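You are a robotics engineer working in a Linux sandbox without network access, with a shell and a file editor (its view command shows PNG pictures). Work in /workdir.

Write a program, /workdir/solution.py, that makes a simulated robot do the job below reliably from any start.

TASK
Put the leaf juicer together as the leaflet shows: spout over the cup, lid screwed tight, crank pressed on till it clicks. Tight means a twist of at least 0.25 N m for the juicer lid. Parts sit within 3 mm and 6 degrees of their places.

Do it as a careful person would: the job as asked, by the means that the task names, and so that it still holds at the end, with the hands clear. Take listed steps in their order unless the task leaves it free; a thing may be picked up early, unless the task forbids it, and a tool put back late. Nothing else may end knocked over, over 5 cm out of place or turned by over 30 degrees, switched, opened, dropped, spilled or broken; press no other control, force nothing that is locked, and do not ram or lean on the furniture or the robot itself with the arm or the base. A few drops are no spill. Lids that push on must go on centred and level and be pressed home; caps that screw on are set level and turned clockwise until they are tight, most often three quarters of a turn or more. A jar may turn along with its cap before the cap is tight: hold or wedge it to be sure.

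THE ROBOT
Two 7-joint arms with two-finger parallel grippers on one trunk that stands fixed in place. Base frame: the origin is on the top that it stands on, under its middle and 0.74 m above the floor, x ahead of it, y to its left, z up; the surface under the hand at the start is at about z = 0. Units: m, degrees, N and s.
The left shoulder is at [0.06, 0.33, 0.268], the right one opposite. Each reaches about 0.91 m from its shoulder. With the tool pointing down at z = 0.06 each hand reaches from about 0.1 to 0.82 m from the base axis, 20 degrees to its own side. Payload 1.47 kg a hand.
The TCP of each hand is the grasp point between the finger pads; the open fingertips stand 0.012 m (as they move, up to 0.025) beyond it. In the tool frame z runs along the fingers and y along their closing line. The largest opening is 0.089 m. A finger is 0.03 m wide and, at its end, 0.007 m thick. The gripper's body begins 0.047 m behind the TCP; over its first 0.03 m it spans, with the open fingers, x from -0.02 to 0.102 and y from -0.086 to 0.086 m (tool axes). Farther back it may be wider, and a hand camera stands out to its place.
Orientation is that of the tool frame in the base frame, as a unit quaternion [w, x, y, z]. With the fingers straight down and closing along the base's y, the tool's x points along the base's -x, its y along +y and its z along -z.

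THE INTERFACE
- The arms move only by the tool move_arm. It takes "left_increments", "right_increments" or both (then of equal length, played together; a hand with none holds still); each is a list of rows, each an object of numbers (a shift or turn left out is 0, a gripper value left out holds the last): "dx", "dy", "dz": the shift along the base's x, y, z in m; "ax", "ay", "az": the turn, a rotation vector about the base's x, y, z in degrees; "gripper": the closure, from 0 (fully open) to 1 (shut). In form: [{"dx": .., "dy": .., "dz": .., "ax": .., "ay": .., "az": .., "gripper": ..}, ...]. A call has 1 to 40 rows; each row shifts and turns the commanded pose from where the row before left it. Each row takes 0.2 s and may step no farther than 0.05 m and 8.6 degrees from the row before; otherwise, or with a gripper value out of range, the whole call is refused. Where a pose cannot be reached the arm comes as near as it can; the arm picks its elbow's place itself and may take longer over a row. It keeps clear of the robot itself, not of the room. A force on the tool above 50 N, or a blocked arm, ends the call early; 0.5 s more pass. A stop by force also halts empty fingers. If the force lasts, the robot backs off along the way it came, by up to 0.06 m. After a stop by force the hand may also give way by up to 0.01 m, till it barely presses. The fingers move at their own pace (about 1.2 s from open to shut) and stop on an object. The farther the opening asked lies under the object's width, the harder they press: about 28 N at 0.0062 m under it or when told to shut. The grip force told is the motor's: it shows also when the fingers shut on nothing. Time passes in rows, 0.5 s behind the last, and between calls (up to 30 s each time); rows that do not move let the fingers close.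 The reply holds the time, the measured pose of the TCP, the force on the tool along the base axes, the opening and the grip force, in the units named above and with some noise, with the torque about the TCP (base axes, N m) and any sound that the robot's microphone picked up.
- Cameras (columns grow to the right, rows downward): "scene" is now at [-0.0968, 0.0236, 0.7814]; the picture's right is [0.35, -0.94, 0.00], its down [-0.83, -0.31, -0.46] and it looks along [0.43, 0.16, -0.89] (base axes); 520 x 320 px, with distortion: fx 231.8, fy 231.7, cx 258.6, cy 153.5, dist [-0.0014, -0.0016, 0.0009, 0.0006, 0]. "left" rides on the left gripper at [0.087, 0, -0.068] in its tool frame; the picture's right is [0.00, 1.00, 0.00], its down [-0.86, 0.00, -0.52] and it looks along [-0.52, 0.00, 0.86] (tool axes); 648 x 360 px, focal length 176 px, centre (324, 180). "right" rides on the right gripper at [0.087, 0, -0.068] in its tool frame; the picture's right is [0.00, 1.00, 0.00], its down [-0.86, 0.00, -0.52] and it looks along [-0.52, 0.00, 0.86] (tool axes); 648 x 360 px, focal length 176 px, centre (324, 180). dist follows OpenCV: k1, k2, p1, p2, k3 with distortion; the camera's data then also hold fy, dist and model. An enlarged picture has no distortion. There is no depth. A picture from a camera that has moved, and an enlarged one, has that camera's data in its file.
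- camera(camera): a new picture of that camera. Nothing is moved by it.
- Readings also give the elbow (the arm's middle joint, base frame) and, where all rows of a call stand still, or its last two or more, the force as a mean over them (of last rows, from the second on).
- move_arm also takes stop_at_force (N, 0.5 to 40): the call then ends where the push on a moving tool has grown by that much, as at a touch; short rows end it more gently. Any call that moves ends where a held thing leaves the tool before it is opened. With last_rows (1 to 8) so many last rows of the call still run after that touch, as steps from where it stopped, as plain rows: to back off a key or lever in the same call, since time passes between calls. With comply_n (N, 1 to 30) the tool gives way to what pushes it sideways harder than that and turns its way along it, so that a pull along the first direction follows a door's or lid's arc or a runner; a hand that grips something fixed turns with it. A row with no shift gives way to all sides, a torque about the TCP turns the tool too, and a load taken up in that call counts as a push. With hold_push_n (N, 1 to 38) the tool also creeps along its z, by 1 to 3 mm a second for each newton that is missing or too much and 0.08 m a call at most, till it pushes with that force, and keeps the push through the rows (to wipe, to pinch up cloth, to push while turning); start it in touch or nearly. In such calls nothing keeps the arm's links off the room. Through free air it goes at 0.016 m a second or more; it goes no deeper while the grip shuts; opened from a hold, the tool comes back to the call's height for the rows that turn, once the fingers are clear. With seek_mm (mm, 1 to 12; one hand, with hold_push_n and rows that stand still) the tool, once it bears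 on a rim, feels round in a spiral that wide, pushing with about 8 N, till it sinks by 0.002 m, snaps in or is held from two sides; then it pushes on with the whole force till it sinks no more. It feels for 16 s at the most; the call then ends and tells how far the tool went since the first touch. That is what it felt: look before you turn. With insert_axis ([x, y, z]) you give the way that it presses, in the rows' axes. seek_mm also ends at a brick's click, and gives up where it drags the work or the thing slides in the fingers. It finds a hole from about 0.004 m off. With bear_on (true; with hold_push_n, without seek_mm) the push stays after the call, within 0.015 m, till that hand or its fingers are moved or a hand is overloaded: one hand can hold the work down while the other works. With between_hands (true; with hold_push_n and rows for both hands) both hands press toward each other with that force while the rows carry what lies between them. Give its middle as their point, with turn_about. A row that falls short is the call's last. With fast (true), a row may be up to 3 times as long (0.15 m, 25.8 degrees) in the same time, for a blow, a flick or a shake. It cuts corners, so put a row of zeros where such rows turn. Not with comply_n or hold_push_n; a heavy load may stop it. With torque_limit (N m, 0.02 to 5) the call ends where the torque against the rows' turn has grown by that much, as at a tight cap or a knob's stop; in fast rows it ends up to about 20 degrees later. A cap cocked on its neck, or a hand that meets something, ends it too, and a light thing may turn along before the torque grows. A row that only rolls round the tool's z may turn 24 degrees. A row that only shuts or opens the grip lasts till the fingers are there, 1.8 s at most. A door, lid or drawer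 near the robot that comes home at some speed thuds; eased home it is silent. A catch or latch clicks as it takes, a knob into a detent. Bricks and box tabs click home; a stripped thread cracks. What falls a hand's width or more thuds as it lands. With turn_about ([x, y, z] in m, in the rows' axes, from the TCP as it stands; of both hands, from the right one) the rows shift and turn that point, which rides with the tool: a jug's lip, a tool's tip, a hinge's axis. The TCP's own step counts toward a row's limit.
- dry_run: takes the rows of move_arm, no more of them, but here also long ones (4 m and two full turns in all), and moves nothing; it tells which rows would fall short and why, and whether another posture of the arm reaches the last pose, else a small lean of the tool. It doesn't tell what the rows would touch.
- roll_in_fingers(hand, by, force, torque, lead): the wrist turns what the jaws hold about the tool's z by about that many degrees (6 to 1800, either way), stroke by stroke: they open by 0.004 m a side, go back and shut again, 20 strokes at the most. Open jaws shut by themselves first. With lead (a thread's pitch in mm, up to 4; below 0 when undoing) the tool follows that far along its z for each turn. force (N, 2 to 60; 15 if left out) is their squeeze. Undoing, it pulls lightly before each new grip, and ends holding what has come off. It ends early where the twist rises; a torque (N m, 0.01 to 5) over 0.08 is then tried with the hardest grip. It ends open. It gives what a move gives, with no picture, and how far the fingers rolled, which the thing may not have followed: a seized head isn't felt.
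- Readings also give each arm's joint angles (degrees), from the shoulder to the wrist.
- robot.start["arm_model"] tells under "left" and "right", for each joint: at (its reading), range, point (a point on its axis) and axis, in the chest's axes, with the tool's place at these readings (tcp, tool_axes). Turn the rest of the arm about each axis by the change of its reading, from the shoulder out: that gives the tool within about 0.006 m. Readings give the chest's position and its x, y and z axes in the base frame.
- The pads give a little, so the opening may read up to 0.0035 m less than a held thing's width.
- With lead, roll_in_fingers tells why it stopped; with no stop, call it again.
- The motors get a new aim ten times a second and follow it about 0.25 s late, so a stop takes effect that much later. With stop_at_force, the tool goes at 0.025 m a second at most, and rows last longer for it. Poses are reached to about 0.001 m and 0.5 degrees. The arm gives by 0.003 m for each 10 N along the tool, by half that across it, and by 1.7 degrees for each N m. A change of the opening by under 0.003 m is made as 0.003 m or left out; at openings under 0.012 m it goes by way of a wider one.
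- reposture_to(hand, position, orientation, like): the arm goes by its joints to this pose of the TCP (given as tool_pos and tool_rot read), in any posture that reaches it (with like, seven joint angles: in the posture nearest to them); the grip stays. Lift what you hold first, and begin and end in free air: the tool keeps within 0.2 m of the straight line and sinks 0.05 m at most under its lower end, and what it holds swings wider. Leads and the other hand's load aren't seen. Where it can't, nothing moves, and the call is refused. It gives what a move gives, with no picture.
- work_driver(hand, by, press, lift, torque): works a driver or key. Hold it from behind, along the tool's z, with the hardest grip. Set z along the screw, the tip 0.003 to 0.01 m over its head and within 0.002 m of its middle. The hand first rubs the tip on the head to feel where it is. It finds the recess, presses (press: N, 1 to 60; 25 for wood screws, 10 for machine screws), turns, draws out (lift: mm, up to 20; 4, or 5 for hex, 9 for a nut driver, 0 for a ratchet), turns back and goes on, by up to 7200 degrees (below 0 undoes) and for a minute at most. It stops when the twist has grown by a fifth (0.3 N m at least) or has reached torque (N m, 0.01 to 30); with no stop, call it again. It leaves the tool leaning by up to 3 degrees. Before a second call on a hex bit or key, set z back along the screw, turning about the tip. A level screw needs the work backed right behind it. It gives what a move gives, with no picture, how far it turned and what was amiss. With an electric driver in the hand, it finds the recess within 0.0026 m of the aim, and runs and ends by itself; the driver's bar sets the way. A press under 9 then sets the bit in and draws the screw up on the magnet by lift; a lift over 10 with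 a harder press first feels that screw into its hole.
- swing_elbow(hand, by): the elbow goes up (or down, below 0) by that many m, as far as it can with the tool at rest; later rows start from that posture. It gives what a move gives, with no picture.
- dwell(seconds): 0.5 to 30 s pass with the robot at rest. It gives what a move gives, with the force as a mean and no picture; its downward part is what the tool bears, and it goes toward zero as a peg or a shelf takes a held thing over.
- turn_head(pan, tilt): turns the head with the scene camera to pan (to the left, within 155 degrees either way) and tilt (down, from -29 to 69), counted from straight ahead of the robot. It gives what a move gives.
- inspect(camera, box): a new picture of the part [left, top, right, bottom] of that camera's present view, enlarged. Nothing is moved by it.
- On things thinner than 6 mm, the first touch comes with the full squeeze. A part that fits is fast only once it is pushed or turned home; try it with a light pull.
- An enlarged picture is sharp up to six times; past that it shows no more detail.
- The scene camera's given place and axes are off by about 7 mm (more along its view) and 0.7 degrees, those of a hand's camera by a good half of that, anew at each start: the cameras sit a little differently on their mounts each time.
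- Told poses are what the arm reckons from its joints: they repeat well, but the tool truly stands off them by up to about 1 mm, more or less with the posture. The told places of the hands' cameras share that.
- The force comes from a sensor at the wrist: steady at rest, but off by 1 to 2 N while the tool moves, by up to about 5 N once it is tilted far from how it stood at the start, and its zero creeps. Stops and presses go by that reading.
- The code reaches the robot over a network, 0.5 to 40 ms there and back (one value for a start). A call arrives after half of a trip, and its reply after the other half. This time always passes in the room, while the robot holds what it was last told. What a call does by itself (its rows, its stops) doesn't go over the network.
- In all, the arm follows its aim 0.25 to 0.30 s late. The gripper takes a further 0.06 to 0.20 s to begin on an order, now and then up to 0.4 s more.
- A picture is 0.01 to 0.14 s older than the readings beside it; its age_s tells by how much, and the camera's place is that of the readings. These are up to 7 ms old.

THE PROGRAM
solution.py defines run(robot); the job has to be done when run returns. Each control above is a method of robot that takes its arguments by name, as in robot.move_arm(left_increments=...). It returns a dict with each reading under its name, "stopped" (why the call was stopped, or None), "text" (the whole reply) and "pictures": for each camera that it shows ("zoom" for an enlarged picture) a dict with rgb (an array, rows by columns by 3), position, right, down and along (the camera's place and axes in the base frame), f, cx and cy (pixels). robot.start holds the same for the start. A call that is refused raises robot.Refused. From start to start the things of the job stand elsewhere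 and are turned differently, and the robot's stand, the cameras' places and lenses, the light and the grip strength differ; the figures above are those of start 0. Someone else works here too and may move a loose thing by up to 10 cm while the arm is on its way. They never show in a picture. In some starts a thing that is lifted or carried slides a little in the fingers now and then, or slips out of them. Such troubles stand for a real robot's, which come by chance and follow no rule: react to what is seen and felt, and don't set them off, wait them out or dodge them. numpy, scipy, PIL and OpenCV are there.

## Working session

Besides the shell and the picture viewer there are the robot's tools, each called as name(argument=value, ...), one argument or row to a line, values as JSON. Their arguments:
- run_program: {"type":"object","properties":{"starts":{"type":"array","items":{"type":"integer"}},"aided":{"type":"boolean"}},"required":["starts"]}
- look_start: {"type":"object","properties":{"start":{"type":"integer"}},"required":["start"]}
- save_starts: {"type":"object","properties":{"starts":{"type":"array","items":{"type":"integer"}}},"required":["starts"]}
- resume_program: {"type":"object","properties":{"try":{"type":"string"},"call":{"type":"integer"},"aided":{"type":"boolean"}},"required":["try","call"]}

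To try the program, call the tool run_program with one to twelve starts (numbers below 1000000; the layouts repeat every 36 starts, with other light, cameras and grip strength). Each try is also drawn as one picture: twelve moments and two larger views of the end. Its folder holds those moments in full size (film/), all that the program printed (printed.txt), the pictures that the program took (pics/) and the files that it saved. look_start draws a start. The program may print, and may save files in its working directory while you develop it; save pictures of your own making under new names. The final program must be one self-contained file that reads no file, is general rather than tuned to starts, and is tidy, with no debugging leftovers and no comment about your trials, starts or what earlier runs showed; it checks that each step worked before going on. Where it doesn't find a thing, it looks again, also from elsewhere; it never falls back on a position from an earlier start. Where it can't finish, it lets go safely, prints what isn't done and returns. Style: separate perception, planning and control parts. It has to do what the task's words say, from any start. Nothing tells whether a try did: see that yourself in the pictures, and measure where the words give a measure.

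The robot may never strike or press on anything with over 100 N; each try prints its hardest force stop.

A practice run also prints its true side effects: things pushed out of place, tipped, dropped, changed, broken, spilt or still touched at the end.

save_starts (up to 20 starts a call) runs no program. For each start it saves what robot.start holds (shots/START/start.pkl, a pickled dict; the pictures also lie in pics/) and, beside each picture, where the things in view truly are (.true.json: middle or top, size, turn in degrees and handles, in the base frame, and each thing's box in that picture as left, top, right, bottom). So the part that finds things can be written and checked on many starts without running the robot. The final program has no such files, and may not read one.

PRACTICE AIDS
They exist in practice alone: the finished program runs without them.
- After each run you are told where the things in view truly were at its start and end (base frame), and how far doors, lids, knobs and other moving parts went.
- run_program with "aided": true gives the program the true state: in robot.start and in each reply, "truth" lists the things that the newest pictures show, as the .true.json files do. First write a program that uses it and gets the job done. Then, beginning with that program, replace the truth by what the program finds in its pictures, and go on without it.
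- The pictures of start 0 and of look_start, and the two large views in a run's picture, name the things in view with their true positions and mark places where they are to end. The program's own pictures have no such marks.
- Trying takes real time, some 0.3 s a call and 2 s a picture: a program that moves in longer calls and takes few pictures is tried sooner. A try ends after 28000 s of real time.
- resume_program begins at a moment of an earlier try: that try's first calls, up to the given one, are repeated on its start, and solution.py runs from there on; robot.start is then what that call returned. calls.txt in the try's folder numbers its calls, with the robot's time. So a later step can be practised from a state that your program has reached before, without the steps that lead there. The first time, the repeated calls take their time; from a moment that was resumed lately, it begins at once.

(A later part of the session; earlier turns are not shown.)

```bash
cd /workdir && cat src/30_views.py src/35_fit.py src/40_detect.py
```

```text
# ======================================================================================
# Perception: pictures and views
# ======================================================================================

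# Redness, blueness and lightness of each paint beside the table's, and how much they vary.
TABLE_PAINT = ((0, 0, -0.05), (0.014, 0.018, 0.35))
PAINTS = {
    "white": ((-0.04, 0.09, -0.1), (0.02, 0.03, 0.45)),
    "paper": ((-0.04, 0.09, 0.15), (0.025, 0.03, 0.3)),
    "steel": ((-0.035, 0.1, -0.3), (0.025, 0.04, 0.35)),
    "dim": ((-0.06, 0.17, -0.8), (0.03, 0.06, 0.5)),
    "black": ((-0.04, 0.15, -1.1), (0.04, 0.07, 0.35)),
    "glass": ((-0.08, 0.07, -0.08), (0.02, 0.025, 0.18)),
    "tile": ((-0.14, 0.06, -0.1), (0.025, 0.03, 0.35)),
    "brown": ((0.13, 0.05, -1.1), (0.06, 0.07, 0.4)),
    "red": ((0.6, 0.02, -0.7), (0.25, 0.08, 0.45)),
    "orange": ((0.48, -0.4, -0.6), (0.12, 0.18, 0.4)),
    "lime": ((-0.47, -0.6, -0.5), (0.09, 0.13, 0.35)),
    "pine": ((-0.48, -0.05, -0.8), (0.12, 0.07, 0.45)),
}


class Lens:
    """What is learnt about a camera: how it truly sits, and the colour that the table has in it."""

    def __init__(self):
        self.correction = np.eye(4)
        self.table_tint = None


class Picture:
    """A camera's picture, and the maps of colours and edges that are drawn from it."""

    def __init__(self, shot, lens):
        self.lens, self.rgb = lens, np.asarray(shot["rgb"], np.float32)
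        self.size = np.array(self.rgb.shape[1::-1])
        self.focal, self.centre = shot["f"], np.array([shot["cx"], shot["cy"]]) - 0.5
        self.tones = cv2.GaussianBlur(np.log(self.rgb + 25), (0, 0), 0.8)
        self.grains = {}

    def shows(self, pixels, margin=2):
        off = abs(pixels - (self.size - 1) / 2) - ((self.size - 1) / 2 - margin)
        return np.maximum(off[..., 0], off[..., 1]) < 0

    def read(self, image, pixels, *layer):
        """Values of a map of this picture, which may be coarser than the picture."""
        row, column = (np.clip((pixels[..., axis] + 0.5) * (count / self.size[axis]), 0, count - 1).astype(int)
                       for axis, count in zip((1, 0), image.shape))
        return image[(row, column, *layer)]

    def tints(self):
        """Redness, blueness and lightness, such that a shadow changes only the last."""
        red, green, blue = cv2.split(cv2.GaussianBlur(np.log(self.rgb + 6), (0, 0), 0.8))
        light = (red + green + blue) / 3
        return np.dstack([red - green, blue - green - 0.07 * light, light])

    def density(self, paint):
        """How likely each pixel's colour is for a paint."""
        centre, spread = np.float32(paint)
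        scaled = cv2.transform(self.tints, np.c_[np.eye(3), -centre - self.lens.table_tint] / spread[:, None])
        return cv2.pow(cv2.transform(scaled * scaled, np.array([[1, 1, 1, 6]]) / 6), -4) / spread.prod()

    def table_odds(self):
        """From -1 to 1, whether the table's top is what the picture shows around each pixel."""
        return np.clip(4 * cv2.blur(1 / (1 + 300 / self.density(TABLE_PAINT)), (7, 7)) - 2.6, -1, 1)

    def paint_odds(self):
        """From -1 to 1, whether each pixel shows a paint rather than the table or anything else."""
        table = self.density(TABLE_PAINT)
        return cv2.merge([2 / (1 + (table + 0.04 / math.prod(paint[1])) / self.density(paint)) - 1
                          for paint in PAINTS.values()])

    def grain(self, blur):
        """Edge directions as doubled angles: of length near 1 on a clear edge, near 0 on a plain area."""
        if blur and blur not in self.grains:
            self.grains[blur] = cv2.GaussianBlur(self.grain(0), (0, 0), blur)
        elif blur not in self.grains:
            dx, dy = (cv2.Sobel(self.tones, cv2.CV_32F, *order, scale=0.125) for order in ((1, 0), (0, 1)))
            xx, xy, yy = (cv2.GaussianBlur((a * b).sum(2), (0, 0), 0.7) for a, b in ((dx, dx), (dx, dy), (dy, dy)))
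            floor = max(4 * float(np.quantile(xx + yy, 0.25)), 1e-4)
            self.grains[0] = np.dstack([xx - yy, 2 * xy]) / (xx + yy + floor)[..., None]
        return self.grains[blur]

    def edge_support(self, pixels, normals, blur=0):
        """How well the picture's edges agree with these, from -1 to 1."""
        grain, nx, ny = self.read(self.grain(blur), pixels), normals[..., 0], normals[..., 1]
        return grain[..., 0] * (nx * nx - ny * ny) + grain[..., 1] * 2 * nx * ny

    def nearest_edges(self, pixels, normals, reach):
        """Offsets along the normals to the best edge within reach (in pixels), and how clear each is."""
        offsets = np.arange(-reach - 1.5, reach + 1.6, 0.5)
        tangents = np.c_[normals[:, 1], -normals[:, 0]]
        profile = 0
        for aside in (-2, 0, 2):
            spots = ((pixels + aside * tangents)[:, None] + offsets[:, None] * normals[:, None]).astype(np.float32)
            profile = profile + cv2.remap(self.tones, spots, None, cv2.INTER_CUBIC, borderMode=cv2.BORDER_REPLICATE) / 3
        slope = np.linalg.norm(profile[:, 2:] - profile[:, :-2], axis=2)
        before, here, after = slope[:, :-2], slope[:, 1:-1], slope[:, 2:]
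        clarity = here ** 2 / (here ** 2 + 0.02 ** 2)
        merit = ((here >= before) & (here > after)) * clarity * here ** 0.25 / (1 + (offsets[2:-2] / reach) ** 2)
        rows, best = np.arange(len(pixels)), merit.argmax(1)
        a, b, c = before[rows, best], here[rows, best], after[rows, best]
        offset = offsets[2:-2][best] + np.clip(0.25 * (c - a) / np.maximum(2 * b - a - c, 1e-6), -0.25, 0.25)
        aligned = np.clip(1 + self.edge_support(pixels + offset[:, None] * normals, normals), 0, 1)
        return offset, clarity[rows, best] * (merit[rows, best] > 0) * aligned


class View:
    """A picture with its camera's pose, and with the placed shapes that are known to cover parts of it."""

    def __init__(self, picture, frame, screens=()):
        self.picture, self.frame, self.screens = picture, frame, list(screens)
        self.eye, self.into_camera = frame[:3, 3], inverse(frame)

    def behind(self, screens):
        return View(self.picture, self.frame, self.screens + screens)

    def project(self, points):
        local = apply(self.into_camera, points)
        return local[..., :2] / np.maximum(local[..., 2:], 1e-3) * self.picture.focal + self.picture.centre

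    def pixel_size(self, points):
        return np.maximum(apply(self.into_camera, points)[..., 2], 0.02) / self.picture.focal

    def normals(self, points, tangents):
        """Pixels of edge points, and the directions across the edges there."""
        pixels = self.project(points)
        along = unit(self.project(points + 0.1 * MM * tangents) - pixels)
        return pixels, np.stack([-along[..., 1], along[..., 0]], -1)

    def uncovered(self):
        """A coarse map of where no screen covers the picture."""
        columns, rows = self.picture.size // 3
        pixels = (grid(range(rows), range(columns))[:, ::-1] + 0.5) * self.picture.size / (columns, rows) - 0.5
        rays = unit(np.c_[(pixels - self.picture.centre) / self.picture.focal, np.ones(len(pixels))])
        free = np.isinf(range_to(self.screens, self.eye, rays @ self.frame[:3, :3].T))
        return cv2.erode(free.reshape(rows, columns).astype(np.uint8), np.ones((3, 3))) > 0

    def sees(self, pixels):
        return self.picture.shows(pixels) & self.picture.read(self.uncovered, pixels)

    def sample(self, image, points, *layer):
        """Values of a map of the picture at these points; 0 where they can't be seen."""
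        pixels = self.project(points)
        return self.picture.read(image, pixels, *layer) * self.sees(pixels)

    def edges_of(self, shape, frame):
        """Points and tangents along the edges of a placed shape that are in view, and which share these are."""
        spacing = max(4 * self.pixel_size(apply(frame, shape.middle)), shape.radius / 40)
        points, tangents = shape.visible_edges(apply(inverse(frame), self.eye), spacing)
        points, tangents = apply(frame, points), tangents @ frame[:3, :3].T
        seen = (self.picture.shows(self.project(points), 4)
                & (range_to(self.screens, self.eye, unit(points - self.eye)) > np.linalg.norm(points - self.eye, axis=1)))
        return points[seen], tangents[seen], seen.sum() / max(len(seen), 1)

    def paint_blob(self, paint, points, radius):
        """By how much a paint is commoner within a radius of these points than just beyond it."""
        size = self.picture.size
        sums = cv2.integral(np.clip(self.picture.paint_odds[..., paint], 0, 1)
                            * cv2.resize(self.uncovered.astype(np.float32), tuple(map(int, size))))
        pixels, half = self.project(points), radius / self.pixel_size(points)[:, None]

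        def total(reach):
            (left, top), (right, bottom) = (np.clip(pixels + way * reach, 0, size).astype(int).T for way in (-1, 1))
            return sums[bottom, right] - sums[bottom, left] - sums[top, right] + sums[top, left]

        return (total(half) - (total(3 * half) - total(2 * half)) / 5) / (2 * half[:, 0]) ** 2


def range_to(solids, eye, rays):
    """How far rays from an eye run before they meet one of these placed shapes, its own housing apart."""
    nearest = np.full(len(rays), np.inf)
    for shape, frame in solids:
        centre = apply(frame, shape.middle) - eye
        spare = centre @ centre - shape.radius ** 2
        near = rays @ centre > (np.sqrt(spare) if spare > 0 else -np.inf)
        if near.any():
            hits = shape.first_hit(frame, eye, rays[near])
            nearest[near] = np.minimum(nearest[near], np.where(hits > 0.03, hits, np.inf).min(0))
    return nearest


# ======================================================================================
# Perception: measuring poses by edges
# ======================================================================================

@dataclasses.dataclass
class Fit:
    frame: np.ndarray
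    agreement: float    # share of the edges in view that the pictures show where they should be
    in_view: float      # share of the edges that is in view


class Slack:
    """How far a pose may be off: three shifts in mm and three turns, along and about the axes of a pivot."""

    def __init__(self, expected, shifts, turns, pivot=None):
        self.expected = expected
        self.pivot = pose(expected[:3, 3]) if pivot is None else pivot
        self.spread = np.r_[np.multiply(shifts, MM), np.radians(turns)]

    def frame(self, twist):
        return self.pivot @ twist_pose(twist) @ inverse(self.pivot) @ self.expected

    def effects(self, view, points, pixels, normals):
        """How many pixels each edge point moves across its edge for each unit of a twist."""
        nudged = view.project(points + 0.1 * MM * self.pivot[:3, :3].T[:, None])
        push = ((nudged - pixels) * normals).sum(2).T / (0.1 * MM)
        return np.c_[push, np.cross(apply(inverse(self.pivot), points), push)]


def refine(sights, slack, twist, reaches):
    """Draws shapes onto the nearest edges in pictures. `sights` holds pairs of a view and a shape."""
    for reach in reaches:
        rows, shares = [], []
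        for view, shape in sights:
            points, tangents, share = view.edges_of(shape, slack.frame(twist))
            shares.append(share)
            if len(points):
                pixels, normals = view.normals(points, tangents)
                rows.append((slack.effects(view, points, pixels, normals),
                             *view.picture.nearest_edges(pixels, normals, reach)))
        if not rows:
            return Fit(slack.expected, 0.0, 0.0)
        effects, offsets, clarity = map(np.concatenate, zip(*rows))
        step = np.zeros(6)
        for tolerance in np.geomspace(reach, max(0.8, reach / 4), 8):
            weights = 0.2 * clarity / (1 + ((offsets - effects @ step) / tolerance) ** 2) ** 2
            step = np.linalg.solve(effects.T @ (effects * weights[:, None]) + np.diag(slack.spread ** -2),
                                   effects.T @ (weights * offsets) - twist / slack.spread ** 2)
        twist = twist + step
    return Fit(slack.frame(twist), np.mean(clarity * (abs(offsets - effects @ step) < 1)), max(shares))


def measure(sights, slack, tries=3):
    """The pose within the slack that best lays the shapes on their edges in the pictures."""
    twists = np.random.default_rng(0).normal(size=(2000, 6)) * 1.3 * slack.spread
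    support = -0.004 * ((twists / slack.spread) ** 2).sum(1)
    for view, shape in sights:
        points, tangents, _ = view.edges_of(shape, slack.expected)
        if len(points):
            points, tangents = (array[::len(points) // 150 + 1] for array in (points, tangents))
            moves = twists[:, None, :3] + np.cross(twists[:, None, 3:], apply(inverse(slack.pivot), points))
            pixels = view.project(points + moves @ slack.pivot[:3, :3].T)
            support += (view.picture.edge_support(pixels, view.normals(points, tangents)[1], 2)
                        * view.picture.shows(pixels)).mean(1) / len(sights)
    starts = [np.zeros(6), *twists[np.argsort(-support)[:tries]]]
    return max((refine(sights, slack, twist, (6, 4, 2.5, 2, 1.5)) for twist in starts), key=lambda fit: fit.agreement)


# ======================================================================================
# Perception: finding things
# ======================================================================================

Aspect = collections.namedtuple("Aspect", "edges tangents patches paints weights halo")
SLANT = (1, -2, 2)   # an ordinary direction to see a thing from


@functools.cache
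def aspect(shape, direction):
    """What a shape shows toward a direction. Paints that cover little of it weigh more for their area."""
    eye = shape.middle + max(0.35, 3 * shape.radius) * unit(np.array(direction))
    patches, paints, halo = shape.visible_patches(eye)
    painted = np.array([paint in PAINTS for paint in paints], bool)
    paints = np.array([list(PAINTS).index(paint) for paint in paints[painted]], int)
    weights = (np.bincount(paints)[paints] / max(len(paints), 1)) ** -0.5
    return Aspect(*shape.visible_edges(eye, shape.radius / 6), patches[painted], paints, weights, halo)


def main_paint(shape):
    return np.bincount(aspect(shape, SLANT).paints).argmax()


def likeness(view, shape, frames, blur=None):
    """For each pose, how much of the picture's colours and, given a blur, edges the shape explains: about 1 at best."""
    eyes = ((view.eye - frames[:, :3, 3])[:, None] @ frames[:, :3, :3])[:, 0]
    codes = np.rint(3 * unit(eyes - shape.middle)).astype(int)
    _, firsts, groups = np.unique(codes @ [49, 7, 1], return_index=True, return_inverse=True)
    usual, odds, result = aspect(shape, SLANT), view.picture.paint_odds, np.zeros(len(frames))
    for group, first in enumerate(firsts):
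        look, chosen = aspect(shape, tuple(codes[first])), frames[groups == group]
        merit = view.sample(odds, apply(chosen, look.patches), look.paints) @ look.weights / usual.weights.sum()
        spilt = view.sample(odds, apply(chosen, look.halo), main_paint(shape))
        merit -= np.maximum(spilt, 0).sum(1) / len(usual.halo)
        if blur is not None:
            points = apply(chosen, look.edges)
            pixels, normals = view.normals(points, look.tangents @ chosen[:, :3, :3].transpose(0, 2, 1))
            support = (view.picture.edge_support(pixels, normals, blur) - 0.2) * view.sees(pixels)
            merit = 0.5 * merit + 0.8 * support.sum(1) / len(usual.edges)
        result[groups == group] = merit
    return result


def peaks(guesses, merits, apart, count, least):
    """The best rows of x, y and yaw, leaving out those that are much like a better one."""
    chosen = []
    while len(chosen) < count and merits.max(initial=least) > least:
        chosen.append(guesses[merits.argmax()])
        alike = ((np.linalg.norm(guesses[:, :2] - chosen[-1][:2], axis=1) < apart)
                 & (abs(wrap(guesses[:, 2] - chosen[-1][2])) < 50))
        merits = np.where(alike, least, merits)
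    return chosen


def search(views, thing, rest, allowed, yaws=None):
    """Likely poses of a thing that lies in one way on the table, as pairs of merit and pose, the best first.

    `allowed` tells for points whether the thing's middle may be there.
    """
    shape, middle = thing.shape, apply(rest, thing.shape.middle)
    step = shape.radius / 6
    if yaws is None:
        yaws = [0] if thing.plain and abs(rest[2, 2]) > 0.99 else range(0, 360, 20)

    def frames(guesses):
        x, y, yaw = np.transpose(guesses)
        if len(yaws) == 1:
            yaw = np.degrees(np.arctan2(views[0].eye[1] - y, views[0].eye[0] - x))
        return flat_pose(x, y, 0, yaw) @ pose(-middle * (1, 1, 0)) @ rest

    def merits(guesses, fineness=None):
        size = np.median([view.pixel_size(np.r_[guesses[0, :2], middle[2]]) for view in views])
        return sum(likeness(view, shape, frames(guesses), fineness and min(8, round(0.5 * fineness / size)))
                   for view in views)

    spots = grid(*[np.arange(-1.1, 1.1, step)] * 2, middle[2:])
    spots = spots[allowed(spots)]
    if shape.radius < 0.15:
        blobs = sum(view.paint_blob(main_paint(shape), spots, 0.6 * shape.radius) for view in views)
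        centres = np.reshape(peaks(spots, blobs, 1.2 * shape.radius, 5, 0.02), (-1, 3))
        spots = spots[(np.linalg.norm(spots[:, None] - centres, axis=2) < 0.7 * shape.radius).any(1)]
    if not len(spots):
        return []
    guesses = np.c_[np.repeat(spots[:, :2], len(yaws), 0), np.tile(yaws, len(spots))]
    guesses = guesses[np.argsort(-merits(guesses))[:400]]
    nudges = grid(*[np.linspace(-0.7, 0.7, 5) * step] * 2, np.linspace(-12, 12, 5) if len(yaws) > 1 else [0])
    found = []
    for guess in peaks(guesses, merits(guesses, step), shape.radius / 2, 3, 0.05):
        near = merits(guess + nudges, step / 3)
        found.append((near.max(), frames(guess + nudges[[near.argmax()]])[0]))
    return sorted(found, key=lambda pair: -pair[0])


def table_tint(view, points):
    """The commonest plain colour at these points of the picture."""
    picture, pixels = view.picture, view.project(points)
    plain = view.sees(pixels) & (np.linalg.norm(picture.read(picture.grain(2), pixels), axis=1) < 0.2)
    tints = picture.read(picture.tints, pixels[plain])
    if len(tints) < 30:
        return None
    alike = (abs(tints[::len(tints) // 200 + 1, None, :2] - tints[:, :2]) < (0.02, 0.035)).all(2)
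    return np.median(tints[alike[alike.sum(1).argmax()]], axis=0)


def find_table(views):
    """The table's frame: where its top covers most of the table's colour, backed by the wall's."""
    cell, steps = 0.02, np.arange(-1.5, 1.5, 0.02)
    spots = grid(steps, steps, [0])
    votes = sum(view.sample(view.picture.table_odds, spots) for view in views)
    votes = np.clip(votes, -1, 1).reshape(len(steps), -1).astype(np.float32)
    best, frame = -np.inf, None
    for yaw in range(0, 180, 2):
        index = ((apply(turn(Z_AXIS, yaw), spots)[:, 1::-1] - steps[0]) / cell).astype(np.float32)
        turned = cv2.remap(votes, index.reshape(*votes.shape, 2), None, cv2.INTER_LINEAR)
        covered = cv2.blur(turned, tuple(np.rint(2 * TABLE_HALF[::-1] / cell).astype(int)))
        if covered.max() > best:
            best, frame = covered.max(), turn(Z_AXIS, yaw) @ pose(spots[covered.argmax()])
    slack = Slack(frame, (20, 20, 0.1), (0.01, 0.01, 2))
    frame = refine([(view, TABLE) for view in views], slack, np.zeros(6), (8, 5, 3)).frame
    wall = grid(np.arange(-0.7, 0.7, 0.02), [TABLE_HALF[1]], np.arange(0.04, 0.4, 0.02))

    def backing(table):
        paint = list(PAINTS).index("tile")
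        return sum(np.maximum(view.sample(view.picture.paint_odds, apply(table, wall), paint), 0).sum() for view in views)

    return max(frame, frame @ turn(Z_AXIS, 180), key=backing)
```

```bash
cd /workdir && cat src/45_eyes.py src/50_routes.py
```

```text
# ======================================================================================
# Perception: using the cameras
# ======================================================================================

class Eyes:
    """Takes pictures with the robot at rest, and enters what they show into the world."""

    def __init__(self, link, world, start):
        self.link, self.world = link, world
        self.lenses = {camera: Lens() for camera in ("scene", *SIDES)}
        self.whole = {camera: Picture(start["pictures"][camera], lens) for camera, lens in self.lenses.items()}
        self.head = None

    def frame(self, camera):
        if camera == "scene":
            return self.head
        return self.world.tools[camera] @ CAMERA_MOUNT @ self.lenses[camera].correction

    def view_of(self, camera, shot):
        if camera == "scene":
            axes = np.column_stack([shot["right"], shot["down"], shot["along"]])
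            self.head = pose(shot["position"], Rotation.from_matrix(axes).as_matrix())
        return View(Picture(shot, self.lenses[camera]), self.frame(camera), self.world.robot_shapes())

    def look(self, camera):
        """A camera's whole view, or None as long as it hasn't seen the table to judge colours by."""
        self.link.settle()
        view = self.view_of(camera, self.link("camera", camera=camera)["pictures"][camera])
        if self.world.table is None:
            top = grid(np.arange(0, 0.5, 0.01), np.arange(-0.3, 0.3, 0.01), [0])
        else:
            top = self.world.table_points(0.015, 0.03)
        lens = self.lenses[camera]
        if self.world.table is not None or lens.table_tint is None:
            tint = table_tint(view.behind(self.world.things()), top)
            lens.table_tint = lens.table_tint if tint is None else tint
        return None if lens.table_tint is None else view

    def close_up(self, camera, points, margin=0.0):
        """An enlarged view that holds these points and a margin round them."""
        self.link.settle()
        whole = View(self.whole[camera], self.frame(camera))
        size = whole.picture.size
        pixels = np.clip(whole.project(np.vstack([points + margin * way for way in (*np.eye(3), *-np.eye(3))])), 0, size)
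        half = np.clip((np.ptp(pixels, axis=0) / size).max(), 1 / 6, 1) * size / 2
        centre = np.clip((pixels.min(0) + pixels.max(0)) / 2, half, size - half)
        box = [int(round(edge)) for edge in (*(centre - half), *(centre + half))]
        return self.view_of(camera, self.link("inspect", camera=camera, box=box)["pictures"]["zoom"])

    def see_fingers(self, side):
        """A close view of a hand's own fingers, in the tool's frame, and their outline."""
        outline = finger_outline(self.world.openings[side])
        picture = self.close_up(side, apply(self.world.tools[side], outline.skin), 0.014).picture
        return View(picture, CAMERA_MOUNT), outline

    def calibrate(self, side, sights):
        """Works out from views of its fingers how a hand's camera sits. Tells whether that went well."""
        shifts = grid(*[np.arange(-16, 17, 2) * MM] * 3)
        support = 0
        for view, outline in sights:
            points, tangents, _ = view.edges_of(outline, np.eye(4))
            pixels, normals = view.normals(points[::2] + shifts[:, None], tangents[::2])
            support = support + (view.picture.edge_support(pixels, normals, 3) * view.picture.shows(pixels)).mean(1)
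        slack = Slack(np.eye(4), (5, 5, 5), (0.5, 0.5, 0.5), pivot=CAMERA_MOUNT)
        fit = max((refine(sights, slack, np.r_[shifts[index] @ CAMERA_MOUNT[:3, :3], 0, 0, 0], (8, 5, 3, 2, 1.5, 1.5))
                   for index in np.argsort(-support)[:3]), key=lambda fit: fit.agreement)
        self.lenses[side].correction = inverse(CAMERA_MOUNT) @ inverse(fit.frame) @ CAMERA_MOUNT
        return fit.agreement > 0.6

    def find_leaflet(self, views):
        table = self.world.table
        found = search(views, leaflet, leaflet.rest_poses[0],
                       lambda points: self.world.on_table(points, 0) & (apply(inverse(table), points)[:, 1] > 0),
                       yaws=yaw_of(table) + np.arange(-30, 31, 15))
        merits = [merit for merit, _ in found] + [0, 0]
        if merits[0] > max(0.6, 1.7 * merits[1]):
            slack = Slack(found[0][1], (12, 12, 0.1), (0.01, 0.01, 3))
            self.world.places[leaflet] = measure([(view, LEAFLET) for view in views], slack).frame

    def examine(self, camera, view, things, any_rest=False):
        """Searches a camera's present view for those of these things whose places aren't known."""
        world = self.world
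        for thing in things:
            if thing in world.places:
                continue
            others = world.things()
            rest_of_view = view.behind(others)

            def free(points):
                allowed = world.on_table(points, 0.02)
                allowed[allowed] = room_at(points[allowed], others + world.stands()) > 0.005
                return allowed

            found = [pair for rest in thing.rest_poses[:None if any_rest else thing.usual]
                     for pair in search([rest_of_view], thing, rest, free) if pair[0] > 0.15]
            tried = []
            for _, frame in sorted(found, key=lambda pair: -pair[0]):
                middle = apply(frame, thing.shape.middle)
                if len(tried) < 2 and all(np.linalg.norm(middle - other) > 0.03 for other in tried):
                    tried.append(middle)
                    if self.confirm(camera, thing, middle, any_rest):
                        break

    def confirm(self, camera, thing, middle, any_rest=False):
        """Looks closely at where a thing seems to have its middle, and enters its place if it is there."""
        shape = thing.shape
        view = self.close_up(camera, middle[None], min(1.8 * shape.radius, shape.radius + 0.04))
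        view = view.behind(self.world.things(without=[thing]))
        found = [pair for rest in thing.rest_poses[:None if any_rest else thing.usual] for pair in search(
            [view], thing, rest, lambda points: np.linalg.norm(points[:, :2] - middle[:2], axis=1) < 0.03)]
        best, least = None, 0.4
        for _, frame in sorted(found, key=lambda pair: -pair[0])[:3]:
            fit = measure([(view, shape)], Slack(frame, (2, 2, 7 if camera == "scene" else 0.7), (0.3, 0.3, 4)), 2)
            merit = likeness(view, shape, fit.frame[None], 1)[0]
            if fit.in_view > 0.5 and merit > 0.2 and fit.agreement > 0.3 and (fit.agreement + merit) / 2 > least:
                best, least = laid_like(fit.frame, frame), (fit.agreement + merit) / 2
        if best is not None:
            self.world.places[thing] = best
        return best is not None

    def recheck(self, side, part):
        """Makes sure from above of where a part and its neighbours lie, and seeks those that have moved."""
        world, view = self.world, self.look(side)
        middle = apply(world.places[part], part.shape.middle)
        if view is None:
            raise Trouble(f"the {side} camera doesn't see the table")
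        for other in PARTS:
            frame = world.places.get(other)
            if other is part or other in world.fitted or frame is None or distance(frame, world.places[part]) > 0.25:
                continue
            rest_of_view = view.behind(world.things(without=[other]))
            if rest_of_view.sees(view.project(apply(frame, other.shape.skin))).mean() > 0.7:
                fit = measure([(rest_of_view, other.shape)], Slack(frame, (6, 6, 0.5), (0.1, 0.1, 3)))
                if likeness(rest_of_view, other.shape, fit.frame[None], 1)[0] > 0.15:
                    world.places[other] = laid_like(fit.frame, frame)
                else:
                    del world.places[other]
        upset = not any(abs(tilt_of(world.places[part]) - tilt_of(rest)) < 20 for rest in part.rest_poses[:part.usual])
        if not self.confirm(side, part, middle, upset):
            del world.places[part]
        self.examine(side, view, SEARCH_ORDER)

    def locate(self, view, thing, shifts, turns):
        """Measures a standing thing near its known place."""
        slack = Slack(self.world.places[thing], shifts, turns)
        return measure([(view.behind(self.world.things(without=[thing])), thing.shape)], slack)

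    def locate_load(self, side, view):
        """Measures how a part sits in the fingers. Tells whether it was seen there."""
        world = self.world
        part = world.loads[side][0]
        slack = Slack(world.load_pose(side), (2, 0.7, 2), (1, 3, 2), pivot=world.tools[side] @ shift(z=0.012))
        fit = measure([(view.behind(world.things(without=[part])), part.shape)], slack)
        if fit.agreement > 0.3:
            world.loads[side] = (part, inverse(world.tools[side]) @ fit.frame)
        return fit.agreement > 0.3


def laid_like(measured, resting):
    """A measured pose, given the height and tilt of a pose that rests on the table."""
    twist = yaw_of(measured @ inverse(resting))
    return flat_pose(*measured[:2, 3], resting[2, 3], twist) @ pose(rotation=resting[:3, :3])


# ======================================================================================
# Planning: ways through the air
# ======================================================================================

LOW_THINGS = 0.11      # no loose part stands higher
TALL_THINGS = 0.28     # nor does the leaflet
MARGIN = 0.025         # kept from everything on the way
SCATTER = np.radians([12, 12, 12, 15, 8, 8, 40])   # of the postures that are tried near a route's ends


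class NoWay(Trouble):
    """An arm can't get to where it is wanted."""


def high_postures(arm, radii, bearings, rolls):
    """Postures with the hand high up and pointing down, at bearings from the shoulder that count outward."""
    radius, bearing, roll = grid(radii, bearings, rolls).T
    tools = flat_pose(*arm.shoulder[:2], 0.36, bearing * arm.outward) @ flat_pose(radius, 0, 0, 180 + roll) @ TOOL_DOWN
    postures, solved = arm.postures(tools, 0)
    return postures[solved & (arm.slack(postures) > 4)]


class Airspace:
    """Finds postures and routes that keep an arm, its hand and its load clear of everything."""

    def __init__(self, world):
        self.world = world
        self.perches = {side: high_postures(arm, [0.21, 0.3, 0.44, 0.58], range(-130, 171, 20), [-135, -65, 0, 65, 135])
                        for side, arm in world.arms.items()}
        self.parkings = {side: self.balls(side, high_postures(arm, [0.3, 0.55], range(-10, 171, 20), [0]))
                         for side, arm in world.arms.items()}

    def balls(self, side, postures, opening=None):
        """Balls that wrap the arm, its hand and its load in each posture: centres, radii and link numbers."""
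        arm = self.world.arms[side]
        if side in self.world.loads and opening is None:
            part, grasp = self.world.loads[side]
            centres, radii = hand_balls(self.world.openings[side])
            centres, radii = np.vstack([centres, apply(grasp, part.shape.middle)]), np.r_[radii, part.shape.radius]
        else:
            centres, radii = hand_balls(opening or WIDEST)
        return arm.balls(postures, centres), np.r_[arm.ball_radii, radii], np.r_[arm.ball_links, np.full(len(radii), 8)]

    def tall_things(self):
        tall = [(thing.shape, frame) for thing, frame in self.world.places.items()
                if apply(frame, thing.shape.skin)[:, 2].max() > LOW_THINGS]
        return tall + [(WALLS, self.world.table)]

    def rooms(self, centres, radii, links, solids):
        """For each posture, the room left to each solid, to the robot's stands and to the arm itself."""
        outer, wrist, upper = links >= 4, links >= 6, links <= 3
        rooms = [(shape.gap(frame, centres) - radii).min(1) for shape, frame in solids]
        rooms.append((room_at(centres[:, outer], self.world.stands()) - radii[outer]).min(1))
        rooms.append((gaps_between(centres[:, wrist], centres[:, upper], radii[upper]) - radii[wrist, None]).min((1, 2)))
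        return np.transpose(rooms)

    def flight_rooms(self, centres, radii, links, solids):
        """As `rooms`, and the height over what may stand on the table as well."""
        floor = np.where((links >= 4) & (leaflet not in self.world.places), TALL_THINGS, LOW_THINGS)
        return np.c_[self.rooms(centres, radii, links, solids), (centres[..., 2] - radii - floor).min(1)]

    def wrapped(self, side, postures):
        """An arm in all of these postures at once, as a placed shape."""
        centres, radii, _ = self.balls(side, postures)
        return Shape(Balls(centres.reshape(-1, 3), np.tile(radii, len(postures)))), np.eye(4)

    def free_perches(self, side, solids):
        perches = self.perches[side]
        return perches[self.flight_rooms(*self.balls(side, perches), solids).min(1) > 1.5 * MARGIN]

    def routes(self, side, stops, later=()):
        """A route that takes the other arm out of the way, if need be, and this arm's route to the first stop.

        The other arm has to be clear of all the stops, and had best be clear of the way to the later ones too.
        """
        present = self.world.postures[side]
        aside = Roadmap(self, other(side), present)
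        legs = itertools.pairwise([present, *stops, *later])
        way = np.vstack([np.linspace(a, b, int(effort(b - a) / 0.3) + 2) for a, b in legs])
        centres, radii, _ = self.balls(other(side), aside.nodes)
        needed, wanted = (np.array([(shape.gap(frame, balls) - radii).min() for balls in centres])
                          for shape, frame in (self.wrapped(side, np.array(stops)), self.wrapped(side, way)))
        drawbacks = np.where(needed > 0.012, 80 * np.maximum(0, 0.06 - needed) + 25 * np.maximum(0, 0.06 - wanted), np.inf)
        drawbacks += 5 * aside.arm.past_mast(aside.nodes) + 2 * (centres[:, -1, 0] < -0.15)
        drawbacks[1:aside.first_perch] += 1
        for _ in range(3):
            retreat = aside.path(drawbacks)
            if retreat is None:
                break
            ahead = Roadmap(self, side, aside.nodes[retreat[-1]], stops[0])
            advance = ahead.path(np.where(np.arange(len(ahead.nodes)) == 1, 0, np.inf))
            if advance is not None:
                return aside.legs(retreat), ahead.legs(advance)
            drawbacks[length(aside.nodes[:, :4] - aside.nodes[retreat[-1], :4]) < 0.5] = np.inf
        raise NoWay(f"the {side} arm has no free way")

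    def route_home(self, side):
        """A route that takes an arm back to its own side, as far as that is possible."""
        roadmap = Roadmap(self, side, self.world.postures[other(side)])
        home = high_postures(roadmap.arm, [0.4], [30], [0])
        return roadmap.legs(roadmap.path(5 * effort((roadmap.nodes - home) * (np.arange(7) < 6))) or [])

    def room_beside(self, side, centres, radii):
        """For the balls of an arm in some postures, the most room that the other arm can leave them."""
        parked, sizes, links = self.parkings[other(side)]
        free = self.flight_rooms(parked, sizes, links, self.tall_things()).min(1) > MARGIN
        near = (length(centres - self.world.arms[other(side)].shoulder) < 0.35).any(1)
        room = np.full(len(centres), 0.2)
        if near.any():
            room[near] = np.max([(gaps_between(centres[near], balls[links < 5], sizes[links < 5]) - radii[:, None]).min((1, 2))
                                 for balls in parked[free]], axis=0)
        return room

    def lookouts(self, points):
        """For postures of either arm: the side, the posture, and how well its camera sees each point."""
        screens = self.world.things() + self.world.stands()
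        found = []
        for side, arm in self.world.arms.items():
            perches = self.free_perches(side, self.tall_things())
            perches = perches[~arm.past_mast(perches)]
            for posture, camera in zip(perches, arm.tools(perches) @ CAMERA_MOUNT):
                x, y, z = apply(inverse(camera), points).T
                ranges = np.linalg.norm(points - camera[:3, 3], axis=1)
                seen = (abs(x) < 1.3 * z) & (y > -0.85 * z) & (y < 0.1 * z) & (ranges < 0.65)
                if seen.any():
                    seen[seen] = np.isinf(range_to(screens, camera[:3, 3], unit(points[seen] - camera[:3, 3])))
                    found.append((side, posture, seen * (1.2 - ranges)))
        return found


class Roadmap:
    """Postures of an arm, the present one and any goal first, joined by straight lines of the joints.

    The other arm stands in the posture `beside`. A line is checked only when a path is to use it.
    """

    def __init__(self, airspace, side, beside, *goal):
        self.airspace, self.side, self.arm = airspace, side, airspace.world.arms[side]
        self.solids = airspace.tall_things() + [airspace.wrapped(other(side), beside[None])]
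        ends = np.array([airspace.world.postures[side], *goal])
        self.end_balls = airspace.balls(side, ends)
        self.end_rooms = airspace.flight_rooms(*self.end_balls, self.solids)
        raised, solved = self.arm.solve(shift(z=0.12) @ self.arm.tools(ends), ends)
        near = np.repeat(ends, 60, 0) + np.random.default_rng(0).normal(size=(60 * len(ends), 7)) * SCATTER
        near = np.vstack([raised[solved], near])
        special = np.vstack([ends, near[(self.arm.slack(near) > 4) & self.clear(near)]])
        self.first_perch = len(special)
        self.nodes = np.vstack([special, airspace.free_perches(side, self.solids)])
        self.costs = 0.5 + effort(self.nodes - self.nodes[:, None])
        between = self.costs[len(ends):, len(ends):]
        between[between > 1.5] = np.inf
        self.passable = functools.cache(self.check_line)

    def clear(self, postures):
        """Whether each posture keeps the margin, which is smaller near an end that has less room itself."""
        balls = self.airspace.balls(self.side, postures)
        away = length(balls[0][:, None] - self.end_balls[0]).mean(2)
        needed = np.minimum(MARGIN, (self.end_rooms + 0.1 * away[..., None]).min(1) - 4 * MM)
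        return (self.airspace.flight_rooms(*balls, self.solids) >= needed).all(1)

    def check_line(self, first, second):
        return self.clear(joint_line(self.nodes[first], self.nodes[second])).all()

    def path(self, drawbacks):
        """The nodes on the way to the node for which the way's cost and the drawback add up to the least."""
        for _ in range(1500):
            totals, before = dijkstra(self.costs, indices=0, return_predecessors=True)
            if np.isinf(totals + drawbacks).all():
                break
            path = [np.argmin(totals + drawbacks)]
            while path[0] != 0:
                path.insert(0, before[path[0]])
            blocked = [(a, b) for a, b in itertools.pairwise(path) if not self.passable(a, b)]
            if not blocked:
                return path
            for a, b in blocked:
                self.costs[a, b] = self.costs[b, a] = np.inf
        return None

    def legs(self, path):
        """The postures to go through along a path, with its needless corners cut."""
        if len(path) < 2:
            return []
        reach = max(index for index in range(1, len(path)) if self.passable(path[0], path[index]))
        return short_legs(self.arm, self.nodes[path[0]], self.nodes[path[reach]]) + self.legs(path[reach:])


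def other(side):
    return SIDES[1 - SIDES.index(side)]


def effort(turns):
    """How much of a move these joint turns are; the last joint counts least."""
    return length(turns * (1, 1, 1, 1, 0.6, 0.6, 0.35))


def joint_line(start, end):
    return np.linspace(start, end, int(effort(end - start) / 0.06) + 2)


def short_legs(arm, start, end):
    """Cuts a line of the joints into legs in which the tool neither swings wide nor sags."""
    path = arm.tools(np.linspace(start, end, 9))[:, :3, 3]
    wide = np.linalg.norm(path - np.linspace(path[0], path[-1], 9), axis=1).max()
    if wide < 0.13 and path[:, 2].min() > path[[0, -1], 2].min() - 0.025:
        return [end]
    return short_legs(arm, start, (start + end) / 2) + short_legs(arm, (start + end) / 2, end)
```

```bash
cd /workdir && cat src/55_grasps.py src/60_control.py
```

```text
# ======================================================================================
# Planning: which hand takes a part how, and where to
# ======================================================================================

@dataclasses.dataclass
class Site:
    """A pose of the tool that an arm can come straight down to."""

    tool: np.ndarray
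    lift: float
    postures: np.ndarray     # over it, halfway down and at it
    cost: float


@dataclasses.dataclass
class Move:
    """One carry of a part: into the juicer or, if it has to be turned up or passed on, to a spot on the table."""

    part: Thing
    side: str
    grip: Grip
    hold: np.ndarray      # the tool's pose in the part's frame
    pick: Site
    drop: Site = None
    target: np.ndarray = None
    seats: bool = False
    cost: float = 0.0


EASY = 7     # a cost up to which no better way is sought


def cheapest(moves):
    return min(filter(None, moves), key=lambda move: move.cost, default=None)


def shortfall(values, ample, least):
    """A cost that is 0 for ample values, nears 1 as they shrink and is endless below the least."""
    return np.where(values < least, np.inf, np.maximum(0, 1 - values / ample) ** 2)


class Planner:
    def __init__(self, world, airspace):
        self.world, self.airspace = world, airspace
        self.spoilt = []     # sides and tool poses at which something has gone wrong

    def next_move(self, part):
        """The first carry of the cheapest way to get a part into the juicer."""
        best = None
        for stops in range(3):
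            best = cheapest([best, self.best_move(part, self.world.places[part], stops)])
            if best and best.cost < EASY * (stops + 1):
                break
        if best is None:
            raise Trouble(f"neither hand can bring the {part.name} to its place")
        return best

    def best_move(self, part, place, stops):
        """The first carry of the cheapest way with so many stops on the table; at the last the part stands upright."""
        if stops == 0:
            return cheapest(self.fittings(part, self.picks(part, place, part.grips)))
        picks = self.picks(part, place, part.grips + part.other_grips)
        options = []
        for move in self.stagings(part, picks, [rest for rest in part.rest_poses if (tilt_of(rest) < 1) == (stops == 1)]):
            onward = self.best_move(part, move.target, stops - 1)
            if onward:
                options.append(dataclasses.replace(move, cost=move.cost + onward.cost + 3))
                if onward.cost < EASY * stops or len(options) == 3:
                    break
        return cheapest(options)

    def picks(self, part, place, grips):
        """All ways to take up a part that lies at this pose."""
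        moves = []
        for side, grip in itertools.product(SIDES, grips):
            holds = np.array([grip.hold(bearing) for bearing in grip.bearings])
            holds = holds[handy(place @ holds)]
            if len(holds) and not grip.aside:
                fingers = apply(holds, gripper(round(grip.width + grip.spare)).skin)
                holds = holds[part.shape.gap(np.eye(4), fingers).min(1) > 2.5 * MM]
            sites = self.sites(side, grip.width + grip.spare, place @ holds, self.lift(part, place), [part])
            moves += [Move(part, side, grip, hold, site,
                           cost=site.cost + 0.5 * effort(site.postures[0] - self.world.postures[side]))
                      for hold, site in zip(holds, sites) if site]
        return moves

    def fittings(self, part, picks):
        """Those picks that can go on into the juicer, each with where it ends."""
        seat = self.world.places[base] @ part.seat_pose
        moves = []
        for (side, _), alike in itertools.groupby(picks, lambda pick: (pick.side, pick.grip)):
            alike = sorted(alike, key=lambda pick: pick.cost)[:None if part.keyed else 1]
            yaws = [0] if part.keyed else range(0, 360, 15)
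            moves += self.carries(side, part, [(pick, seat @ turn(Z_AXIS, yaw)) for pick in alike for yaw in yaws], True)
        return moves

    def stagings(self, part, picks, rests):
        """The cheapest few carries to a free spot on the table, no two to the same spot and way of lying."""
        targets = [(spot, yaw) for spot in self.free_spots(part) for yaw in range(0, 360, 30)]
        moves = []
        for rest in rests:
            centred = pose(-apply(rest, part.shape.middle) * (1, 1, 0)) @ rest
            found = []
            for (side, _), alike in itertools.groupby(picks, lambda pick: (pick.side, pick.grip)):
                pick = cheapest([pick for pick in alike if handy((rest @ pick.hold)[None])[0]])
                if pick and targets:
                    found += self.carries(side, part, [(pick, flat_pose(*spot, yaw) @ centred) for spot, yaw in targets], False)
            by_spot = collections.defaultdict(list)
            for move in found:
                by_spot[tuple(np.round(apply(move.target, part.shape.middle), 3))].append(move)
            moves += map(cheapest, by_spot.values())
        return sorted(moves, key=lambda move: move.cost)[:6]

    def carries(self, side, part, pairs, seats):
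        """Moves for pairs of a pick and a target, as far as the arm can set the part down there."""
        tools = np.array([target @ pick.hold for pick, target in pairs])
        grip = pairs[0][0].grip
        in_line = [thing for thing in self.world.fitted if seats and thing.seat[0] == part.seat[0]]
        lift = max(self.lift(part, target) for _, target in pairs)
        sites = self.sites(side, grip.width + min(grip.spare, 12), tools, lift, [part, *in_line])
        return [dataclasses.replace(pick, drop=site, target=target, seats=seats,
                                    cost=pick.cost + site.cost + 0.3 * effort(site.postures[0] - pick.pick.postures[0]))
                for (pick, target), site in zip(pairs, sites) if site]

    def free_spots(self, part):
        """A few clear spots on the table, those first that both arms reach with ease."""
        points = self.world.table_points(0.025, 0.1, 0.02)
        points = points[points[:, 0] > 0.12]
        room = room_at(points, self.world.things(without=[part]) + self.world.stands() + [(WALLS, self.world.table)])
        reaches = np.array([np.linalg.norm(points[:, :2] - arm.shoulder[:2], axis=1) for arm in self.world.arms.values()])
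        awkward = np.maximum(0, abs(reaches - 0.45) - 0.12)
        merits = np.where(room > 0.065, 1 + 3 * np.minimum(room, 0.13) - awkward.sum(0) - 2 * awkward.min(0), 0)
        return [(x, y, 0) for x, y, _ in peaks(points, merits, 0.12, 6, 0)]

    def lift(self, part, place):
        """How far a part has to rise from this pose to pass over everything near it."""
        tops = [apply(frame, thing.shape.skin)[:, 2].max() for thing, frame in self.world.places.items()
                if thing in self.world.fitted and np.linalg.norm((frame - place)[:2, 3]) < 0.13]
        return max(tops + [LOW_THINGS]) + MARGIN + 0.005 + part.shape.radius - apply(place, part.shape.middle)[2]

    def sites(self, side, opening_mm, tools, lift, ignored):
        """For each tool pose a site, or None where the hand or the arm can't get there."""
        arm, sites = self.world.arms[side], [None] * len(tools)
        wrists = np.linalg.norm(tools[:, :3, 3] - 0.25 * tools[:, :3, 2] - arm.shoulder, axis=1)
        costs = np.where(handy(tools) & (wrists < 0.74), (180 - tilt_of(tools)) / 60, np.inf)
        for tool in (tool for hand, tool in self.spoilt if hand == side):
            costs += (length(tools[:, :3, 3] - tool[:3, 3]) < 0.05) * (1.5 + 3 * (abs(tools - tool).max((1, 2)) < 0.4))
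        solids = self.world.things(without=ignored) + [(WALLS, self.world.table)]
        chosen = np.flatnonzero(np.isfinite(costs))
        if len(chosen):
            costs[chosen] += 4 * shortfall(self.hand_room(opening_mm, tools[chosen], solids), 0.02, 2 * MM)
        for swivel in (0, 35, -35, 70, -70):
            chosen = [index for index, site in enumerate(sites)
                      if np.isfinite(costs[index]) and (site is None or site.cost > costs[index] + 0.5 + abs(swivel) / 100)]
            if not chosen:
                break
            postures, strain = self.descents(side, opening_mm * MM, tools[chosen], lift, swivel, solids)
            for index, stages, cost in zip(chosen, postures.swapaxes(0, 1), costs[chosen] + strain):
                if cost < (sites[index].cost if sites[index] else np.inf):
                    sites[index] = Site(tools[index], lift, stages, cost)
        return sites

    def hand_room(self, opening_mm, tools, solids):
        """The least room that the hand has on its way down to each of these poses."""
        hand = gripper(round(opening_mm))
        near = [(shape, frame) for shape, frame in solids + self.world.stands()
                if shape.gap(frame, tools[:, :3, 3]).min() < 0.2]
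        room = np.where(apply(tools, hand.skin)[..., 2].min(1) > 0.5 * MM, 0.1, -1)
        centres, radii = hand_balls(opening_mm * MM)
        for rise, (shape, frame) in itertools.product((0, 0.03, 0.07), near):
            raised = shift(z=rise) @ tools
            close = (room > 0) & ((shape.gap(frame, apply(raised, centres)) - radii).min(1) < 0.02)
            if close.any():
                room[close] = np.minimum(room[close], shape.gap(frame, apply(raised[close], hand.skin)).min(1))
        return room

    def descents(self, side, opening, tools, lift, swivel, solids):
        """The postures over, halfway down to and at each tool pose, and how hard these are on the arm."""
        arm = self.world.arms[side]
        stages = [arm.postures(shift(z=lift) @ tools, swivel)]
        for rise in (lift / 2, 0):
            stages.append(arm.solve(shift(z=rise) @ tools, stages[-1][0], 6))
        postures, solved = map(np.array, zip(*stages))
        centres, radii, links = self.airspace.balls(side, postures.reshape(-1, 7), opening)
        bare = links < 8
        large = [(shape, frame) for shape, frame in solids if shape.radius > 0.1]
        rooms = np.c_[self.airspace.rooms(centres[:, bare], radii[bare], links[bare], large),
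                      (centres[:, bare, 2] - radii[bare]).min(1)].min(1).reshape(3, -1).min(0)
        rooms = np.minimum(rooms, self.airspace.rooms(centres[:len(tools)], radii, links, large).min(1))
        beside = self.airspace.room_beside(side, centres, radii).reshape(3, -1).min(0)
        strain = (abs(swivel) / 100 + 3 * arm.past_mast(postures[0])
                  + 4 * shortfall(rooms, 0.05, 0.008) + 3 * shortfall(beside, 0.08, 0.012)
                  + 2 * shortfall(arm.slack(postures).min(0), 20, 2)
                  + 3 * shortfall(np.degrees(postures[..., 3]).min(0), 60, 25)
                  + shortfall(abs(np.degrees(postures[..., 5])).min(0), 20, 5))
        return postures, np.where(solved.all(0), strain, np.inf)


def handy(tools):
    """Whether the fingers point down or slant, closing level, with the camera not underneath."""
    return (tools[:, 2, 2] < -0.35) & (abs(tools[:, 2, 1]) < 0.15) & (tools[:, 2, 0] > -0.5)


# ======================================================================================
# Control: moving the arms and the fingers
# ======================================================================================

class Dropped(Trouble):
    """A part has left the fingers."""


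class Link:
    """The robot's controls. Each reply keeps the world up to date."""

    def __init__(self, robot, world):
        self.robot, self.world = robot, world
        self.settled = True

    def __call__(self, control, **arguments):
        try:
            reply = getattr(self.robot, control)(**arguments)
        except self.robot.Refused as refusal:
            raise Trouble(f"{control} was refused: {refusal}") from refusal
        if "left_tool_pos" in reply:
            self.world.read(reply)
            self.settled = control == "dwell"
        return reply

    def settle(self):
        if not self.settled:
            self("dwell", seconds=0.5)


class Motion:
    def __init__(self, link, world, airspace):
        self.link, self.world, self.airspace = link, world, airspace
        self.asked = dict.fromkeys(SIDES, WIDEST)

    def fingers(self, side, opening):
        self.asked[side] = opening = float(np.clip(opening, 0, WIDEST))
        self.link("move_arm", **{f"{side}_increments": [{"gripper": 1 - opening / WIDEST}]})

    def check_load(self, side):
        if side in self.world.loads and self.world.openings[side] < self.asked[side] + 2.5 * MM:
            part, _ = self.world.loads.pop(side)
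            raise Dropped(f"the {part.name} slipped out of the fingers")

    def rows(self, side, rows, **options):
        """Plays rows of twists. Tells whether something stopped them, and gives the last reply's text."""
        names = ("dx", "dy", "dz", "ax", "ay", "az")
        rows = [dict(zip(names, map(float, np.r_[row[:3], np.degrees(row[3:])]))) for row in rows]
        for first in range(0, len(rows), 40):
            reply = self.link("move_arm", **{f"{side}_increments": rows[first:first + 40]}, **options)
            self.check_load(side)
            if reply["stopped"]:
                break
        return bool(reply["stopped"]), reply["text"]

    def glide(self, side, target, step=0.03, **options):
        """Takes the tool straight toward a pose. Tells whether something stopped it."""
        return self.rows(side, rows_between(self.world.tools[side], target, step), **options)[0]

    def reach(self, side, target, step=0.03):
        """Takes the tool straight to a pose through free air."""
        if self.glide(side, target, step) or distance(self.world.tools[side], target) > 5 * MM:
            raise Trouble(f"the {side} hand didn't get where it should")

    def lower(self, side, target, gentle=0.006, force=4):
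        """Takes the tool to a pose below, slowly over the last stretch. Tells whether it touched something."""
        start = self.world.tools[side]
        if start[2, 3] - target[2, 3] > gentle + MM:
            near = shift(z=gentle) @ target
            rows = rows_between(start, near, 0.005) + rows_between(near, target, 0.0015)
        else:
            rows = rows_between(start, target, 0.0015)
        return self.rows(side, rows, stop_at_force=force)[0]

    def rise(self, side, height):
        """Takes the tool straight up to this height, easing off first."""
        start = self.world.tools[side]
        way = height - start[2, 3]
        if way > MM:
            eased = shift(z=min(way, 0.016)) @ start
            self.rows(side, rows_between(start, eased, 0.008) + rows_between(eased, shift(z=way) @ start, 0.025))

    def press(self, side, force, rows=10, **options):
        """Pushes along the fingers with this force for a while. Gives the reply's text."""
        return self.rows(side, np.zeros((rows, 6)), hold_push_n=force, **options)[1]

    def travel(self, side, stops, later=()):
        """Takes an arm through the air to the first of some postures, and the other one out of the way of all."""
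        try:
            retreat, advance = self.airspace.routes(side, stops, later)
        except NoWay:
            self.follow(side, self.airspace.route_home(side))
            retreat, advance = self.airspace.routes(side, stops, later)
        self.follow(other(side), retreat)
        self.follow(side, advance)

    def follow(self, side, route):
        arm = self.world.arms[side]
        for posture in route:
            tool = arm.tools(posture[None])[0]
            try:
                stopped = self.link("reposture_to", hand=side, position=tool[:3, 3].tolist(),
                                    orientation=np.roll(Rotation.from_matrix(tool[:3, :3]).as_quat(), 1).tolist(),
                                    like=np.degrees(posture).tolist())["stopped"]
            except Trouble:
                path = arm.tools(joint_line(self.world.postures[side], posture))
                stopped, _ = self.rows(side, [row for a, b in zip(path, path[1:]) for row in rows_between(a, b, 0.04)])
            self.check_load(side)
            if stopped or distance(self.world.tools[side], tool) > 0.02:
                raise Trouble(f"the {side} arm was stopped on its way")


def rows_between(start, end, step):
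    """Equal twists, along and about the base's axes, that lead from one pose to another."""
    twist = np.r_[end[:3, 3] - start[:3, 3], twist_of(end @ inverse(start))[3:]]
    count = int(max(np.linalg.norm(twist[:3]) / step, np.degrees(np.linalg.norm(twist[3:])) / 7)) + 1
    return [twist / count] * count
```

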